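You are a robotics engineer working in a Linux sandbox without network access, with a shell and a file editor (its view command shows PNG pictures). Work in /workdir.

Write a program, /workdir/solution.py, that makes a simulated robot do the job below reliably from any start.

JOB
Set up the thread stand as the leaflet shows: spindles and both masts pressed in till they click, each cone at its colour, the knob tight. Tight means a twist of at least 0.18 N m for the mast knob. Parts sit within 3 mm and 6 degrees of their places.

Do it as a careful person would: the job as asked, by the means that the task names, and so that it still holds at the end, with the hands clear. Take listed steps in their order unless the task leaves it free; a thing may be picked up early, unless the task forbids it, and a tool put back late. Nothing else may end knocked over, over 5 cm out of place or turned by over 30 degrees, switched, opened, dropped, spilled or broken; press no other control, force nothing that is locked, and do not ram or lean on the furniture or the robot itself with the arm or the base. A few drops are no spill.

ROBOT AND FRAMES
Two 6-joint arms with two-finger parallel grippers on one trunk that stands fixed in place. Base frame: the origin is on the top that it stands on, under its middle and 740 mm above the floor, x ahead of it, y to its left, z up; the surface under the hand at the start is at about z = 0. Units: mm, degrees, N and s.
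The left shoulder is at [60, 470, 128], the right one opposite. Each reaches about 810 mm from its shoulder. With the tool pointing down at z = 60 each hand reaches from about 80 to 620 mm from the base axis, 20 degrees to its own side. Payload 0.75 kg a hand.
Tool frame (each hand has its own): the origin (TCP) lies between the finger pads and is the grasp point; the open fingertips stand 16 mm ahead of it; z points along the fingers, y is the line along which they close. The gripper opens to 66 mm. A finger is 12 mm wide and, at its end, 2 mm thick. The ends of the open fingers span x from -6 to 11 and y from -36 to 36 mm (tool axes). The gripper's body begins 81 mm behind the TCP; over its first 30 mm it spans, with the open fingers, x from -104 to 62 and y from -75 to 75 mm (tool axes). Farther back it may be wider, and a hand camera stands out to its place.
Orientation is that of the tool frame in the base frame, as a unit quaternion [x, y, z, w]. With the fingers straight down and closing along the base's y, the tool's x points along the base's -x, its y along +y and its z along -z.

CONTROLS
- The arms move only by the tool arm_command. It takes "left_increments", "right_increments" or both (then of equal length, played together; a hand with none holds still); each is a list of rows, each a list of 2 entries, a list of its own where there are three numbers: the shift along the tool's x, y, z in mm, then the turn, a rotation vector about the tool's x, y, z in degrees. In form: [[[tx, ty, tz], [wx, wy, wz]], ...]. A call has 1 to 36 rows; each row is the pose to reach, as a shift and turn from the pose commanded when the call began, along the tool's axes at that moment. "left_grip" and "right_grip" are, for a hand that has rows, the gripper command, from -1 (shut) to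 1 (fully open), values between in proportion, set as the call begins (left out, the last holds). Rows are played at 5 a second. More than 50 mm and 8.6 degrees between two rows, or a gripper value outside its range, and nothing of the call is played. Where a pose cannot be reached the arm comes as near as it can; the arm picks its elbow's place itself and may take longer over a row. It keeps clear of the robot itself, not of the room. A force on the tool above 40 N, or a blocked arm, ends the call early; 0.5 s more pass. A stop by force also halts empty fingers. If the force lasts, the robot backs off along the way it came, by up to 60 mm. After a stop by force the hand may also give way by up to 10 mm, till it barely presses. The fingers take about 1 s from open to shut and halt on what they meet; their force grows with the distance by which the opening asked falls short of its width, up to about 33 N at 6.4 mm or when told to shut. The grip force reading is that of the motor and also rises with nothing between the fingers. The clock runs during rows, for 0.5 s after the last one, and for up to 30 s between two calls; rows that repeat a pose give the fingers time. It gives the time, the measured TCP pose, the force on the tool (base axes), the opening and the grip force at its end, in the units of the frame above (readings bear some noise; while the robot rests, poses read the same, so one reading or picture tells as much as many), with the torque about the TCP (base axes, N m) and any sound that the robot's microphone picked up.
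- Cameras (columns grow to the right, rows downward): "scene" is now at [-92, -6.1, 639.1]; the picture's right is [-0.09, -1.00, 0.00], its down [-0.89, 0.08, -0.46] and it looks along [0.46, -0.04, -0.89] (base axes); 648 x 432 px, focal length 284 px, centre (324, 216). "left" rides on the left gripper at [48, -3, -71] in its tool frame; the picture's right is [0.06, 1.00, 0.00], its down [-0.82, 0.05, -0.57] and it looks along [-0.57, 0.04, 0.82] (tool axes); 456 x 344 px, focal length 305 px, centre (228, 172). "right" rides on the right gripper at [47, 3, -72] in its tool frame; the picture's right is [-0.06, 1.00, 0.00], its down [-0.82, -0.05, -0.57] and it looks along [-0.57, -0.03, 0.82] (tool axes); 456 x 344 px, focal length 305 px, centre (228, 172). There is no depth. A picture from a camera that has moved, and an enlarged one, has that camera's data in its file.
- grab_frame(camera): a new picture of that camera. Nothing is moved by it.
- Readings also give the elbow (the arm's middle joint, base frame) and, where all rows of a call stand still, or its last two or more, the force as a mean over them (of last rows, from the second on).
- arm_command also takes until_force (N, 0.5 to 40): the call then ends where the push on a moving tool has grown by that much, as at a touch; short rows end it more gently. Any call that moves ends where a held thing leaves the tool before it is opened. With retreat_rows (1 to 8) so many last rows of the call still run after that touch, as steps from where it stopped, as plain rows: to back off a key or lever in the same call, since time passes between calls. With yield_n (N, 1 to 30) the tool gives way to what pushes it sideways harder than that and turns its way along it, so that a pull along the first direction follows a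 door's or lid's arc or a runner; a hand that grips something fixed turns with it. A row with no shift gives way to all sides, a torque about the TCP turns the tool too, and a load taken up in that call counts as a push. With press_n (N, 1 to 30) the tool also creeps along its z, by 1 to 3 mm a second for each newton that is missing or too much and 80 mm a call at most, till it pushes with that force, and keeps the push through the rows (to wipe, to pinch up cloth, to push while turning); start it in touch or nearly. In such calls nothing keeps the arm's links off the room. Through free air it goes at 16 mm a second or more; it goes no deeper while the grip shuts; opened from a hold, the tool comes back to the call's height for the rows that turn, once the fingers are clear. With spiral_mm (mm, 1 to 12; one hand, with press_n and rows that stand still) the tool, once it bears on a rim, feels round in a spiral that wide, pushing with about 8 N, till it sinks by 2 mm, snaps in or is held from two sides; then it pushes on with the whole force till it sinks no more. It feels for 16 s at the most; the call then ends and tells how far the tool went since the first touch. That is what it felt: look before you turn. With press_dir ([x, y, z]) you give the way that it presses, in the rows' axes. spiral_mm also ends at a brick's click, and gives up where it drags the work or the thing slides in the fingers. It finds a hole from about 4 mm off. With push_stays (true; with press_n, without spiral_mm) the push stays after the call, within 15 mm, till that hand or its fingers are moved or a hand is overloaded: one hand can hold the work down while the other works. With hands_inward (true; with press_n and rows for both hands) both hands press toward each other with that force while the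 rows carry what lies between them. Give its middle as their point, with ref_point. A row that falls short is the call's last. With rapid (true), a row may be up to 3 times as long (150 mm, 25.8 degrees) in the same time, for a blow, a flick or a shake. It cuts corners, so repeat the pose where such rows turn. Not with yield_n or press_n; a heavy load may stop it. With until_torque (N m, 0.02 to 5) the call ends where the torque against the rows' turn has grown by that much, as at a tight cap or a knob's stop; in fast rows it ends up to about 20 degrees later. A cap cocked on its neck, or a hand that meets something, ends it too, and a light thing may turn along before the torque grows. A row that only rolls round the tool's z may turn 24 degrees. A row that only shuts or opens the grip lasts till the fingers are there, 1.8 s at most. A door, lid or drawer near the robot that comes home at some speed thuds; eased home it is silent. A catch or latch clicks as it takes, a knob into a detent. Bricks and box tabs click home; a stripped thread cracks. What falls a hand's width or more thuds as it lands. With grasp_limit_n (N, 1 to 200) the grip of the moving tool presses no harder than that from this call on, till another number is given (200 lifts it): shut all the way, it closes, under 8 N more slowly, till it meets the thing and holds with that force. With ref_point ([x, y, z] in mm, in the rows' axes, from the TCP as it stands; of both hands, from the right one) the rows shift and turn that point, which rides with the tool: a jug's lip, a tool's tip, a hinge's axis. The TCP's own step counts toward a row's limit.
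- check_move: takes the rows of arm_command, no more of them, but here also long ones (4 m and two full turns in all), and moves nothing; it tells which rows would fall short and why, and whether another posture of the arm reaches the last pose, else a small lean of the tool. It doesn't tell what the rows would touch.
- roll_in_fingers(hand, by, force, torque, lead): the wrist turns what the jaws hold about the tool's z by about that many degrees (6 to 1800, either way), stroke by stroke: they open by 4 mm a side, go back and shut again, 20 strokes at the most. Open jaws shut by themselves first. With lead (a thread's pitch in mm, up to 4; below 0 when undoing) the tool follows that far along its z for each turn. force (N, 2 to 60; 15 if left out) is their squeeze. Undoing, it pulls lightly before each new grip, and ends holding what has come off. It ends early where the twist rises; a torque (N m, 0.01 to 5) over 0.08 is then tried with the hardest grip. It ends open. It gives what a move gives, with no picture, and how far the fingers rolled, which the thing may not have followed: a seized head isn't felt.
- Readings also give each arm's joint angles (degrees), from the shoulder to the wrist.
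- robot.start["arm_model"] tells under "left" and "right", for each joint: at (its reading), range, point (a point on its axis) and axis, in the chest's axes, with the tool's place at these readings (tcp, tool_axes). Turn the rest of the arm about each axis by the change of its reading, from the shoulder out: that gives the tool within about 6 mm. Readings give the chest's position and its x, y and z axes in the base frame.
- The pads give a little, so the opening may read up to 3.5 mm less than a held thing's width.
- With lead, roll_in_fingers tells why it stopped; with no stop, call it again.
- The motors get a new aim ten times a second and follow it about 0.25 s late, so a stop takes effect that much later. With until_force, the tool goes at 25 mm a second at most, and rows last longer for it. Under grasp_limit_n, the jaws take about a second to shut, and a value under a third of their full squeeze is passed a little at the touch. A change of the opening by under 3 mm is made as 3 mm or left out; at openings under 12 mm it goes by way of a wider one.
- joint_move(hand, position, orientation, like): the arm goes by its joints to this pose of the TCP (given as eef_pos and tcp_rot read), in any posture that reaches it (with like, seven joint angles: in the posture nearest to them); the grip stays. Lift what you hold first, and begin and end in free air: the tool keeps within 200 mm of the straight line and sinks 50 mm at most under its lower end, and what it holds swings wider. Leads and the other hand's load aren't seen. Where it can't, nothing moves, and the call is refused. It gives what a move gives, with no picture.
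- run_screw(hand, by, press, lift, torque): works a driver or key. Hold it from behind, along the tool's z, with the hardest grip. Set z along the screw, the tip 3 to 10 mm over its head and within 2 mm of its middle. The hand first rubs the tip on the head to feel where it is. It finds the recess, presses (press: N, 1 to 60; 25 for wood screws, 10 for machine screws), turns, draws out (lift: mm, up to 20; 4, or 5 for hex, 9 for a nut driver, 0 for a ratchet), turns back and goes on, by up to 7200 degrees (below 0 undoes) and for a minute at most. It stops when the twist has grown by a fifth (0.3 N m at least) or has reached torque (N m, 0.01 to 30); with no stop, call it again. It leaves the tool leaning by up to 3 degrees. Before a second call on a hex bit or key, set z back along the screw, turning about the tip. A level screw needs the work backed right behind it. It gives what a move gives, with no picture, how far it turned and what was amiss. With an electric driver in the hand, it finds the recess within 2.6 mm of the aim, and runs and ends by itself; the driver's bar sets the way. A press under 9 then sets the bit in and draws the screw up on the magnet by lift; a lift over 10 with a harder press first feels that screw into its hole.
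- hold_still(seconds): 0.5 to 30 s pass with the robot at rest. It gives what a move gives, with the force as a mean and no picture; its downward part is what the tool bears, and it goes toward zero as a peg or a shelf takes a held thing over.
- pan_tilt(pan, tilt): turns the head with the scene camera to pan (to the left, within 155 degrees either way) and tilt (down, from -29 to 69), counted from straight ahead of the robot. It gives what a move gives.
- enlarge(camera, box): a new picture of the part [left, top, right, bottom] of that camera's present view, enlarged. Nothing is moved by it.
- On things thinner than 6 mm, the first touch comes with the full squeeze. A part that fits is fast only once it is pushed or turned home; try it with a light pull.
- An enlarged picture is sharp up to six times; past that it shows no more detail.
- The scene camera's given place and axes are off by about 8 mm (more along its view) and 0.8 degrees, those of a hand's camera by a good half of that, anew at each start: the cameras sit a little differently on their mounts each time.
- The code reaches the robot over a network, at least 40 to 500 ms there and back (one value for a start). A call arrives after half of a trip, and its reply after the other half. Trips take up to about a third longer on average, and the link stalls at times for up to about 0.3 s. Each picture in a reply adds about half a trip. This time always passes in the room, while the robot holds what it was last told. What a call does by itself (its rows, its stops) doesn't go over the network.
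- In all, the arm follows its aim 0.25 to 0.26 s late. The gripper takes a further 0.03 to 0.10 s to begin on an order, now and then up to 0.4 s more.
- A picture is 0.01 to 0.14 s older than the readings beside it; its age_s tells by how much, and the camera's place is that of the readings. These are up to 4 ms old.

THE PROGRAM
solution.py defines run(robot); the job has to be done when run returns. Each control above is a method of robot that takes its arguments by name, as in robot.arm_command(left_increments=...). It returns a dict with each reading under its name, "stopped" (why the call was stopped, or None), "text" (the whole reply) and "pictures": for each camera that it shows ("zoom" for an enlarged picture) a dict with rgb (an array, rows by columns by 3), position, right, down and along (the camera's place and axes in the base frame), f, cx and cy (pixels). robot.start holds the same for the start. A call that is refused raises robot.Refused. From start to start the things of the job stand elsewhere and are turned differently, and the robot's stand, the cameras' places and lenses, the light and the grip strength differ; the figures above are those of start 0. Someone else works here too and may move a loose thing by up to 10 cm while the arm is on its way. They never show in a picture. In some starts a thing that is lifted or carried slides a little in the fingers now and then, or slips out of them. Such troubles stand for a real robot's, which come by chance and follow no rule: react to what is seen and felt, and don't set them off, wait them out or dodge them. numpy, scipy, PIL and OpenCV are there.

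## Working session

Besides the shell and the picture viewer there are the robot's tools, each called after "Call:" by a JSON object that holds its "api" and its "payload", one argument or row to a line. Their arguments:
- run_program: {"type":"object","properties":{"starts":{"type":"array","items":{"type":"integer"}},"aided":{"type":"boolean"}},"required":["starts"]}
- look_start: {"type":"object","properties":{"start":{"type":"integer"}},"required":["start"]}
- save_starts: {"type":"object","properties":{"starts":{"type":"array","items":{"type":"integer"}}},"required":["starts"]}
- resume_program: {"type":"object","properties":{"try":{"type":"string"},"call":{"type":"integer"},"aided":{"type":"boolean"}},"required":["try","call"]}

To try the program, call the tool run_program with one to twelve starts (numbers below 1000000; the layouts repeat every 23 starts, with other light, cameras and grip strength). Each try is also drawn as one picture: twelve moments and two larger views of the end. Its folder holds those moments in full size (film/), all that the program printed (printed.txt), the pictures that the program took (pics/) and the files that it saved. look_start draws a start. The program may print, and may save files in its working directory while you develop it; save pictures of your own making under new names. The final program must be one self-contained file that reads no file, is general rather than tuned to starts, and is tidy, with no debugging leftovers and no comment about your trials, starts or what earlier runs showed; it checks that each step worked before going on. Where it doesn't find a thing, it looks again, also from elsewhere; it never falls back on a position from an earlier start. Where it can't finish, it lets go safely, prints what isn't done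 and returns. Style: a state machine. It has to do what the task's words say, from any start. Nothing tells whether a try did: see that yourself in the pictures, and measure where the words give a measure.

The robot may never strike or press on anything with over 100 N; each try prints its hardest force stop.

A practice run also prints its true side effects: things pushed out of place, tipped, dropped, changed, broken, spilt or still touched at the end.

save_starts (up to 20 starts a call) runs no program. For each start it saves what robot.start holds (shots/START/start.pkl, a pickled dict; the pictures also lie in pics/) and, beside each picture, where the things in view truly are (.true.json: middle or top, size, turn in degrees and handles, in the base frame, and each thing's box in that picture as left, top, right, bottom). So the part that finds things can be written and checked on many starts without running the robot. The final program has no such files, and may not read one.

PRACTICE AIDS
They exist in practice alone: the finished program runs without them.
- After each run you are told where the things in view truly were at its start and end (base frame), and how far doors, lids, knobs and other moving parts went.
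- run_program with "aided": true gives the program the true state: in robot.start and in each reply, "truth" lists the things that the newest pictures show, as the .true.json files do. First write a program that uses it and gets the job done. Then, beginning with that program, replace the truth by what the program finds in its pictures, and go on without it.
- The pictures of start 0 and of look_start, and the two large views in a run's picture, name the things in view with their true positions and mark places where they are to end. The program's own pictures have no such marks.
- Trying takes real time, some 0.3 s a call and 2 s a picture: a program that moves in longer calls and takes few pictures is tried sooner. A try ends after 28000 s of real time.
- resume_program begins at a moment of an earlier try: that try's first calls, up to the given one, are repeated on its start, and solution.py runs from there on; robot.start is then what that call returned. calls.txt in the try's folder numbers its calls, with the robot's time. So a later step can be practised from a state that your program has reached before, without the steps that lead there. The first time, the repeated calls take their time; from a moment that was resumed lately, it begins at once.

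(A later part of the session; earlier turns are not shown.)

View /workdir/view/m.png

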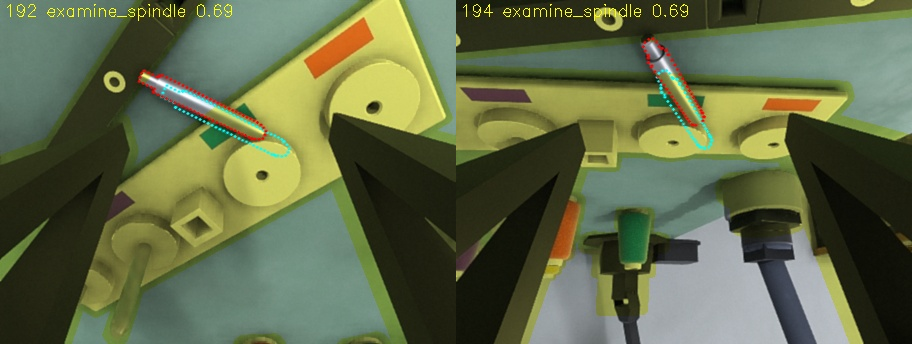

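```bash
cd /workdir && ls && wc -l src/*.py
```

```text
build.py
cal.pkl
cal2.pkl
dm.py
ed.py
exp
geo.py
h0.txt
h9.txt
mk2.py
mk_set.py
mont.py
mounts.pkl
off.py
ov.py
pics
pnp.pkl
pnp2.pkl
runs
sb.py
sets
sets2
shots
sim_a.txt
sim_b.txt
sl.py
solution.py
src
src_bak10
src_bak7
src_bak8
src_bak9
start0
t1.py
t2.py
t_base.py
t_cal.py
t_cal2.py
t_chg.py
t_chk.py
t_chk2.py
t_chk3.py
t_chk4.py
t_chk5.py
t_chk6.py
t_col.py
t_cone.py
t_edge.py
t_fall.py
t_fall2.py
t_fin.py
t_free.py
t_fric.py
t_geo.py
t_geo2.py
t_grip.py
t_h2.py
t_h3.py
t_h4.py
t_h5.py
t_held.py
t_hit.py
t_hunt.py
t_kin.py
t_list.py
t_near.py
t_ov.py
t_plan.py
t_res.py
t_route.py
t_sight.py
t_sim.py
t_st.py
t_sur.py
t_top.py
t_tr.py
t_tr2.py
t_tr3.py
t_tr4.py
t_tr5.py
t_tr6.py
t_up.py
t_upq.py
t_wall.py
t_why.py
t_wr.py
t_z.py
tl.py
u1.txt
u2.txt
view
worlds.pkl
worlds_old.pkl
   192 src/a_core.py
   303 src/b_fit.py
   246 src/c_shapes.py
    81 src/d_rig.py
   226 src/e_arm.py
   340 src/f_world.py
   546 src/g_plan.py
   507 src/h_job.py
    37 src/i_dev.py
    15 src/kin0.py
    77 src/v0.py
    39 src/xlib.py
  2609 total
```

```bash
cd /workdir && cat src/h_job.py
```

```text
# ---------------------------------------------------------------- the state machine

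WIGGLES = [(0, 0, 0), (1.3, 0, 3), (-1.3, 0, -3), (0, 1.3, 0), (0, -1.3, 0)]   # mm, mm and degrees
TIGHT = 0.23    # N m as read, with a margin over what the job asks


class Job:
    """Each state does one step, checks that it worked, and returns the next state."""

    MOST_STEPS = 400
    MOST_SETBACKS = 9   # without another part getting home in between

    def __init__(self, robot):
        self.rig, self.world = Rig(robot), World()
        self.overview = None        # the latest picture of the whole table
        self.was_short = False      # whether a part was missing in it
        self.complete = None        # the last picture before it with no part missing
        self.lost_at = None         # where a part was last known to be
        self.hunts = 0              # how many have been in vain
        self.calibrated_at = None   # the base's pose when the arms were last calibrated on it
        self.base_goal = None       # where the base is being slid to
        self.pull = self.carry = None
        self.held = None            # the pose of the carried part in the tool's frame
        self.doubtful = None        # a part that may or may not be in its place on the stand
        self.busy = None            # the hand that set out last

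    def run(self, state):
        setbacks = []
        for _ in range(self.MOST_STEPS):
            dump(self, state)  #DEV
            try:
                state = state()
            except Setback as setback:
                print(f"{state.__name__}: {setback}")
                log("SETBACK", state.__name__, setback)  #DEV
                if len(setbacks) >= DEV_SETBACKS: break  #DEV
                setbacks.append(sum(t.home for t in self.world.fitted))
                if self.busy:
                    self.world.shunned = self.world.shunned[-3:] + [self.rig.arms[self.busy].pose()]
                spent = setbacks.count(setbacks[-1]) - self.MOST_SETBACKS
                state = self.recover if spent < 0 else self.give_up if spent < 3 else None
            if state is None:
                break
        pickle.dump(TRACE, open("trace.pkl", "wb"))  #DEV
        self.report()

    # ------------------------------------------------------------ states

    def begin(self):
        self.rig.call("pan_tilt", pan=0, tilt=62)
        for hand, arm in self.rig.arms.items():
            arm.swing(PARK[hand], 66)
        return self.survey

    def survey(self):
        self.look_over()
        if self.calibrated_at is None or not self.world.fitted and effort(self.calibrated_at, self.world.base.pose) > 30:
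            return self.calibrate
        return self.choose

    def calibrate(self):
        calibration, world = self.rig.calibration, self.world
        calibration.base_has_moved(world.base.pose)
        calibration.add(self.overview, Fit([self.overview], base_shape, world.base.pose, spread(5, 12, DEG, 0.03)))
        for arm in self.rig.arms.values():
            self.calibrate_arm(arm, thorough=self.calibrated_at is None)
        log("calibration", calibration.residuals, calibration.x[-3:], *[calibration.offsets(h) / DEG for h in HANDS], *[calibration.x[calibration.MOUNT[h]][:3] for h in HANDS])  #DEV
        self.overview.pose = calibration.camera("scene", self.overview.reported)
        self.calibrated_at = calibration.base()
        world.wall_distance = None
        world.survey(self.overview)
        return self.choose

    def choose(self):
        world = self.world
        if self.held is not None:
            return self.replan
        if self.doubtful:
            return self.inspect
        unfinished = next((t for t in world.fitted if not t.home), None)
        if unfinished:
            return self.tighten if unfinished.kind is KNOB else self.press
        if due(world) is None:
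            return self.finish
        parts = [t for t in world.racked() + world.loose if t.kind is due(world)]
        if not parts or (world.missing() and not self.hunts):
            return self.hunt if self.hunts < 3 else self.give_up
        if due(world) in (SPINDLE, HOLDER) and (self.base_goal is not None or not workable(world.base.pose, 14)):
            return self.make_room
        self.carry = plan_fitting(world, parts)
        return self.pick

    def hunt(self):
        """Looks for a missing part, which may have fallen over or onto something."""
        self.look_over()
        for thing in self.world.missing()[:1]:
            for view, earlier in self.outlooks():
                if any(self.examine(guess) for guess in self.world.hunt(view, thing, earlier)[:2]):
                    break
            else:
                self.hunts += 1
                raise Setback(f"the {thing} is nowhere to be seen")
        self.hunts = 0
        return self.choose

    def make_room(self):
        """Plans the next pull on the base, or first clears a part out of its way."""
        move = None if self.base_goal is None else Move(self.world, self.base_goal)
        if move is None or move.pulls is None:
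            move = plan_move(self.world)
        self.base_goal = move.goal if move.pulls else None
        if not move.pulls:
            return self.survey
        if not move.in_the_way:
            self.pull = move.pulls[0]
            return self.haul
        for thing in move.in_the_way:
            self.carry = plan_set_aside(self.world, thing, move.end, move.swept())
            if self.carry:
                return self.pick
        raise Setback(f"there is no room to set the {move.in_the_way[0]} aside")

    def haul(self):
        pull, base, arm = self.pull, self.world.base, self.rig.arms[self.pull.hand]
        self.travel(arm, backed(base.pose @ pull.grip, 45), 66)
        self.sight_base(self.look(arm, base), 8)
        poses = [base.pose @ inv(pull.poses[0]) @ B @ pull.grip for B in pull.poses]
        arm.ease(poses[0], (24, 14, 0), -poses[0][:3, 2])
        self.grip(arm, base, 2 * SEAT_RADIUS)
        way = (poses[-1] - poses[0])[:3, 3] / gap(poses[-1], poses[0])
        arm.haul(poses[1:], way * (10 + 8 * abs(way @ base.pose[:3, 0])) + UP * 4)
        uncovered = footprint(base.pose, BASE.solids, 15)
        reached = min(poses, key=lambda T: gap(T, arm.pose()))
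        self.world.move_base(shifted(reached @ inv(pull.grip), (apply(arm.pose(), PAD) - apply(reached, PAD)) * (1, 1, 0)))
        self.world.bare |= uncovered
        arm.set_opening(66)
        arm.glide(backed(arm.pose(), 55))
        self.sight_base(self.look(arm, base), 20, about=apply(arm.pose(), PAD))
        return self.make_room

    def pick(self):
        carry, thing = self.carry, self.carry.thing
        kind, arm, at = thing.kind, self.rig.arms[carry.hand], thing.pose @ flat(0, 0, carry.pick_spin)
        log("pick", thing, thing.pose[:3, 3], "lean %.0f" % (lean_of(at) / DEG), "to", carry.seat, carry.goal[:3, 3], "lean %.0f" % (lean_of(carry.goal) / DEG), carry.hand, "tilt %.0f %.0f" % (carry.pick_tilt / DEG, carry.tilt / DEG), "cost %.1f" % carry.cost)  #DEV

        def tool(back=0.0):
            return backed(grasp(at, kind, 0, carry.pick_tilt), back)
        self.travel(arm, tool(stand_off(kind)), wide_for(kind))
        at = self.sight_part(arm, thing, at, 14)
        arm.glide(tool(stand_off(kind) - 10), tool(9), step=10)
        at = self.sight_part(arm, thing, at, 4)
        arm.ease(tool(), (4, 0), -arm.pose()[:3, 2])
        arm.settle(tool(), 1.5)
        if arm.touches():
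            arm.relax()
        self.grip(arm, thing, kind.width)
        x, _, z = apply(holding(kind, 0, carry.pick_tilt) @ inv(arm.pose()) @ at, UP * kind.grip) - UP * kind.grip
        log("      held", twist(holding(kind, 0, carry.pick_tilt) @ inv(arm.pose()) @ at) / np.r_[1, 1, 1, DEG, DEG, DEG])  #DEV
        self.held = inv(holding(kind, 0, carry.tilt)) @ pose((x, 0, z))
        self.world.take(thing)
        arm.glide(shifted(arm.pose(), UP * carry.rise_at_pick()), step=6)
        return self.place

    def place(self):
        carry, thing = self.carry, self.carry.thing
        kind, arm, clicks = thing.kind, self.rig.arms[carry.hand], self.rig.clicks

        def target(rise=0.0):
            goal = carry.goal if carry.seat is None else seated(kind, self.world.base.pose, carry.seat)
            return shifted(goal @ flat(0, 0, carry.place_spin) @ inv(self.held), UP * rise)
        self.travel(arm, target(carry.rise_at_goal()))
        for _ in range(5):
            view = self.look(arm, self.world.base)
            if is_upright(thing.pose):
                self.sight_held(arm, view)
            if carry.seat is not None:
                self.sight_base(view, 3)
            if gap(arm.pose(), target()) < 10 and arm.pose()[2, 3] > target(carry.depth() + 6)[2, 3]:
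                short = self.lower(arm, target(), carry.depth())
                if short < (kind.drop if carry.depth() else 25):
                    break
                arm.glide(shifted(arm.pose(), UP * (carry.rise_at_goal() - short)), step=8)
            else:
                arm.glide(target(carry.rise_at_goal()), step=6)
        else:
            raise Setback(f"the {thing} does not go into its place")
        arm.relax()
        thing.pose, thing.seat, thing.slot = target() @ self.held, carry.seat, carry.slot
        thing.home = carry.seat is not None and self.rig.clicks > clicks
        self.carry, self.held, self.doubtful = None, None, None if carry.seat is None else thing
        self.world.put(thing)
        arm.set_opening(wide_for(kind))
        arm.glide(backed(arm.pose(), stand_off(kind) - 8), step=10)
        if self.doubtful and self.is_in_place(arm, thing):
            self.accept(thing)
        if not is_upright(carry.goal) and not self.examine(thing):
            raise Setback(f"the {thing} has rolled away")
        return self.choose

    def replan(self):
        """Finds another way to set down the part in hand: where it was going, else where it came from."""
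        carry, thing = self.carry, self.carry.thing
        if carry.seat is not None:
            carry.goal = seated(thing.kind, self.world.base.pose, carry.seat)
        carry.tries += 1
        if carry.tries > 2 or not carry.plan_placing(self.world.obstacles()):
            self.carry = plan_putting_down(self.world, carry)
        return self.place

    def inspect(self):
        """Looks at the place where the doubtful part should be."""
        thing = self.doubtful
        thing.pose = seated(thing.kind, self.world.base.pose, thing.seat)
        for hand, T in plan_inspection(thing, self.world.obstacles(thing)):
            self.travel(self.rig.arms[hand], T, 66)
            if self.is_in_place(self.rig.arms[hand], thing):
                self.accept(thing)
                return self.choose
        self.world.fitted = [t for t in self.world.fitted if t is not thing]
        self.doubtful = None
        raise Setback(f"the {thing} is not in its place")

    def press(self):
        thing = next(t for t in self.world.fitted if not t.home)

        def top():
            return apply(seated(thing.kind, self.world.base.pose, thing.seat), UP * (thing.kind.height + 1))
        hand, T = plan_press(top(), self.world.obstacles(thing), self.busy)
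        log("press", thing, hand)  #DEV
        arm, planned, fresh = self.rig.arms[hand], top(), hand != self.busy
        self.travel(arm, shifted(T, UP * 14), 0)
        if fresh:
            self.sight_base(self.look(arm, self.world.base), 3)
        T = shifted(T, top() - planned)
        arm.ease(T, (8, 3))
        arm.settle(shifted(T, UP * 3))
        thing.home = arm.press()
        firm = abs(arm.pose()[2, 3] - T[2, 3] + 1) < 4
        arm.glide(shifted(T, UP * 16), step=6)
        thing.presses += firm
        thing.home |= thing.presses > 1     # it stays put under the hardest push, so it has clicked before
        if not thing.home:
            self.doubtful = thing
            raise Setback(f"the {thing} did not click")
        return self.choose

    def tighten(self):
        knob = self.doubtful = self.world.fitted[-1]
        hand = min(HANDS, key=lambda hand: norm(knob.pose[:3, 3] - SHOULDER[hand]))
        arm, out = self.rig.arms[hand], knob.pose[:3, 3] - SHOULDER[hand]
        self.travel(arm, tool_down(knob.pose[:3, 3] + UP * 38, np.arctan2(out[1], out[0])), 46)
        knob.pose = self.sight_part(arm, knob, knob.pose, 4)
        hold = np.r_[knob.pose[:2, 3], KNOB.seat + 18.5]
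        for stroke in range(14):
            arm.roll(-150 * DEG, 23 * DEG)
            if stroke == 0:
                arm.ease(tool_down(hold, heading_of(arm.pose())), (8, 3, 0))
            arm.settle(tool_down(hold, heading_of(arm.pose())), 1.8)
            self.grip(arm, knob, KNOB.width)
            if arm.roll(150 * DEG, 12 * DEG, until_torque=0.15):
                knob.home = arm.wring(TIGHT + 0.05) >= TIGHT
            arm.set_opening(44)
            if knob.home:
                self.doubtful = None
                arm.glide(shifted(arm.pose(), UP * 22), step=8)
                return self.choose
        raise Setback("the knob does not come tight")

    def recover(self):
        """Draws the busy hand out of trouble; it keeps a part that it still holds."""
        if self.busy is None:
            return self.survey
        arm, carry = self.rig.arms[self.busy], self.carry
        arm.relax()
        if self.held is None and carry:
            self.carry, self.lost_at = None, carry.thing.middle()
            self.world.forget(carry.thing)
        elif self.held is not None and arm.opening() < 0.7 * carry.thing.kind.width:
            self.held = self.carry = self.world.carried = None
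            self.lost_at = arm.pose()[:3, 3] * (1, 1, 0)
            if carry.seat is not None and gap(arm.pose(), carry.goal) < 90:
                self.doubtful = Thing(carry.thing.kind, carry.goal, carry.thing.colour, seat=carry.seat)
        if self.held is not None:
            rise = carry.goal[2, 3] + carry.rise_at_goal() - (arm.pose() @ self.held)[2, 3]
            if rise > 3 and gap(arm.pose() @ self.held, carry.goal) < 30:
                arm.glide(shifted(arm.pose(), UP * rise), step=8)
        else:
            arm.set_opening(min(max(arm.opening() + 16, 30), 66))
            if clearance(arm.hand, arm.pose(), arm.opening(), self.obstacles()) < 12:
                self.back_off(arm)
        return self.survey

    def give_up(self):
        """Sets down what is in hand and parks."""
        if self.held is not None:
            self.carry = plan_putting_down(self.world, self.carry)
            self.place()
        return self.finish

    def finish(self):
        for arm in self.rig.arms.values():
            self.park(arm)
        return None

    def report(self):
        undone = [f"{len(seats_for(kind)) - done} x {kind.name}" for kind in ORDER
                  if (done := sum(t.kind is kind and t.home for t in self.world.fitted)) < len(seats_for(kind))]
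        print("Not done: " + ", ".join(undone) if undone else "The thread stand is set up.")

    # ------------------------------------------------------------ moving

    def obstacles(self):
        """The obstacles for a way, with a doubtful part taken to be there."""
        return Obstacles(self.world.things() + [self.doubtful] * bool(self.doubtful), self.world.wall_distance)

    def park(self, arm):
        if effort(arm.pose(), PARK[arm.hand]) > 40:
            self.travel(arm, PARK[arm.hand], parking=True)

    def travel(self, arm, T, opening=None, parking=False, margin=16.0):
        """Takes a hand to T by a clear way, with the other one parked."""
        if not parking:
            self.park(next(other for other in self.rig.arms.values() if other is not arm))
        carrying = self.held is not None and arm.hand == self.carry.hand
        load = apply(self.held, self.carry.thing.kind.skin) if carrying else None
        widest = max(arm.opening(), opening or 0)
        self.busy = arm.hand
        route = find_route(arm.hand, arm.pose(), T, widest, self.obstacles(), load, margin)
        arm.glide(*route, step=28 if carrying else 36, opening=opening)

    def back_off(self, arm):
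        ways = [backed(arm.pose(), by) for by in (45, 30, 15)] + [shifted(arm.pose(), UP * by) for by in (30, 15)]
        arm.glide(next((T for T in ways if joint_margin(inverse(arm.hand, T)) > -5 * DEG), arm.pose()), step=10)

    def grip(self, arm, thing, width):
        if abs(arm.set_opening(0) - width + 1) > 3.5:
            raise Setback(f"the fingers did not get hold of the {thing}")

    def lower(self, arm, T, depth):
        """Lowers the held part into its place, wiggling it if it sticks; tells how far it stays short of T."""
        arm.ease(T, (depth + 9, depth + 3))
        arm.settle(shifted(T, UP * (depth + 3)))
        kind, wiggles, about = self.carry.thing.kind, list(WIGGLES) if depth else [], T @ self.held
        for _ in range(16):
            short, sticks = arm.pose()[2, 3] - T[2, 3], arm.force()[2] > arm.TOUCH
            if short < (kind.drop - 1 if sticks else 0.7) or (sticks and not wiggles):
                break
            if sticks:
                x, y, yaw = wiggles.pop(0)
                S = about @ flat(x, y, yaw * DEG * bool(kind.sides)) @ inv(self.held)
                arm.glide(shifted(S, UP * (short - 4)), step=6)
            else:
                arm.ease(T, [-0.5 if short < 9 else max(short - (7 if short > depth else 22), 5)])
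        return arm.pose()[2, 3] - T[2, 3]

    def accept(self, thing):
        """Books a part as being in its place; one that has to click or be tightened is not home yet."""
        self.doubtful, thing.home = None, thing.home or thing.kind not in CLICK_IN + (KNOB,)
        if thing not in self.world.fitted:
            self.world.put(thing)

    # ------------------------------------------------------------ looking

    def look(self, arm, at):
        view = arm.look(spare=0 if self.held is None else 6)
        for thing in self.world.things():
            if not thing.same(at):
                thing.hide_in(view)
        return view

    def look_over(self):
        for arm in self.rig.arms.values():
            self.park(arm)
        if self.overview and not self.was_short:
            self.complete = self.overview
        self.overview = self.rig.overview()
        self.world.survey(self.overview)
        self.was_short = bool(self.world.missing())

    def looks_at(self, point, count, distances):
        """Views of a point from the hand that is nearest to it."""
        for hand in sorted(HANDS, key=lambda hand: norm(point - SHOULDER[hand])):
            poses = plan_looks(hand, [point], self.obstacles(), count, 25, distances)
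            for T in poses:
                self.travel(self.rig.arms[hand], T, 66)
                yield self.rig.arms[hand].look()
            if poses:
                return

    def outlooks(self):
        """Views to hunt in, each with an earlier one to compare it with: the overview, then the hands' views."""
        for arm in self.rig.arms.values():
            arm.hide_in(self.overview)
        yield from ((self.overview, earlier) for earlier in dict.fromkeys([self.complete, None]))
        start = self.world.base.middle() if self.lost_at is None else self.lost_at
        points = [np.array([x, y, 0.0]) for x in (130, 370, 600) for y in (-420, -140, 140, 420)]
        for point in [start] + sorted(points, key=lambda point: norm(point - start)):
            yield from ((view, None) for view in self.looks_at(point, 1 + (point is start), (250, 330)))

    def examine(self, thing):
        """Finds a loose part's pose from close by, from two sides; forgets the part if it is not there."""
        world, middle = self.world, thing.middle()
        world.forget(thing)
        world.put(thing)
        views = list(self.looks_at(middle, 2, 150 + thing.kind.height / 4 + np.array([0, 40])))
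        world.forget(thing)
        for view, known in itertools.product(views, [MOUNTS] + world.things()):
            known.hide_in(view)
        raised = min(outside(t.kind.solids[0], apply(inv(t.pose), middle)) for t in (world.base, world.rack)) < 50
        fit = identify(views, thing, (0, PLATE_TOP, SEAT_TOP) if raised else (0, 6)) if views else None
        self.lost_at = middle
        if fit: [note("examine_" + thing.kind.name.split()[-1], view, fit.shape, thing.pose, fit) for view in views]  #DEV
        if fit is None or fit.quality < 0.45:
            return False
        thing.pose = levelled(thing.kind, fit.pose)
        world.put(thing)
        return True

    def calibrate_arm(self, arm, thorough):
        calibration, base, views = self.rig.calibration, self.world.base, []
        targets = apply(base.pose, [(x, 0, SEAT_TOP) for x in (-110, -50, 0, 50, 110)])
        for T in plan_looks(arm.hand, targets, self.world.obstacles(), 7 if thorough else 3, 35):
            self.travel(arm, T, 66, margin=32)
            view = self.look(arm, base)
            swing = np.array([0, 0, 0, 11, 11, 9]) * DEG * (1 if thorough else 0.3)
            guess = search(view, base_shape, base.pose, swing, about=view.pose, step=5)[0][0]
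            fit = Fit([view], base_shape, guess, spread(10, 15, 3 * DEG, 3 * DEG), reaches=(16, 12, 8, 5, 3, 2, 2))
            note("calib", view, base_shape, base.pose, fit)  #DEV
            views.append(view)
            if fit.quality > 0.55 and fit.count > 60:
                calibration.add(view, fit)
                self.world.move_base(calibration.base())
        if thorough:
            view = views[0]
            view.rgb, view.blurred, view.pose = np.max([v.rgb for v in views], 0), {}, calibration.mount(arm.hand)
            view.cover[:] = -np.inf
            guess = search(view, open_fingers_shape, np.eye(4), (9, 9, 9, 0, 0, 0), step=4)[0][0]
            fit = Fit([view], open_fingers_shape, guess, spread(3, 3, 0.5 * DEG, 0.5 * DEG))
            note("fingers", view, open_fingers_shape, np.eye(4), fit)  #DEV
            if fit.quality > 0.5:
                calibration.add(view, fit, of_base=False)
                self.world.move_base(calibration.base())

    def sight_base(self, view, span, about=None):
        base = self.world.base
        if len(outline_in(view, base_shape, base.pose)[0]) < 30:
            return
        pivot = base.pose if about is None else pose((*about[:2], 0))
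        fit = locate(view, base_shape, base.pose, (span, span, 0, 0, 0, span * 0.008 * (about is not None)),
                     spread(min(span, 5), yaw=min(span, 5) / 200), pivot)
        note("base", view, base_shape, base.pose, fit)  #DEV
        if fit.quality < 0.45:
            raise Setback("the base is not where it was")
        self.world.move_base(fit.pose)

    def sight_part(self, arm, thing, at, span):
        """The pose of a part that stands within span of at, as the hand's camera sees it."""
        if not is_upright(at):
            return at
        kind, view = thing.kind, self.look(arm, thing)
        yaw = span * {BAR: 0.004, MAST: 0.005, EXTENSION: 0.025}.get(kind, 0)
        loose = spread(3, kind.width / 12, 0.3 * DEG, yaw, kind.grip)
        fit = locate(view, kind.shape, at, (span, span, 0, 0, 0, yaw), loose)
        note(kind.name.split()[-1], view, kind.shape, at, fit)  #DEV
        if kind is KNOB and Fit([view], knob_hole_shape, fit.pose @ UPTURNED, spread(1), (5, 3, 2)).quality > 0.75:
            thing.pose, self.carry = fit.pose @ UPTURNED, None
            raise Setback("the knob is upside down")
        if fit.quality < 0.42:
            raise Setback(f"the {thing} is not where it was")
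        return levelled(kind, fit.pose)

    def is_in_place(self, arm, thing):
        kind, view = thing.kind, self.look(arm, thing)
        fit = locate(view, kind.shape, thing.pose, (3, 3, 0, 0, 0, 0), spread(2, 2, DEG, 0.03 * bool(kind.sides)))
        note("placed_" + kind.name.split()[-1], view, kind.shape, thing.pose, fit)  #DEV
        return fit.quality > 0.42 and abs(fit.pose[2, 3] - thing.pose[2, 3]) < (8 if kind is KNOB else 4)

    def sight_held(self, arm, view):
        """Finds how the part sits in the fingers: as before, or slid along them."""
        kind, before = self.carry.thing.kind, arm.pose() @ self.held

        def fit_from(x, z, slack):
            guess = before @ pose((x, 0, z + kind.grip), rot_y(0.4 * DEG * x)) @ pose(-UP * kind.grip)
            pitch = 4 * DEG if kind is BAR else (0.8 + 0.8 * slack) * DEG
            loose = spread((slack, 0.6), slack, (0.7 * DEG, pitch), 0.01 * bool(kind.sides), kind.grip)
            fit = Fit([view], kind.shape, guess, loose, reaches=(8, 5, 3, 3))
            x, _, z = apply(inv(before) @ fit.pose, UP * kind.grip) - UP * kind.grip
            fit.quality -= 0.25 * abs(x) / kind.width + 0.015 * max(z, 0)   # it is likelier to have slid down
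            return fit
        fit = fit_from(0, 0, 0.9)
        if fit.quality < 0.82:
            across, down = int(kind.width / 13), min(0.3 * kind.height + 3, 24)
            slides = itertools.product(4.5 * np.arange(-across, across + 1), np.arange(6.5, -down, -2.5))
            slid = max((fit_from(x, z, 1.5) for x, z in slides), key=lambda fit: fit.quality)
            fit = slid if slid.quality > fit.quality + 0.1 else fit
        note("held_" + kind.name.split()[-1], view, kind.shape, before, fit)  #DEV
        if fit.quality > 0.42:
            self.held = inv(arm.pose()) @ fit.pose
        view.hide(apply(arm.pose() @ self.held, kind.skin))


def run(robot):
    if resume(robot): return  #DEV
    job = Job(robot)
    job.run(job.begin)
```

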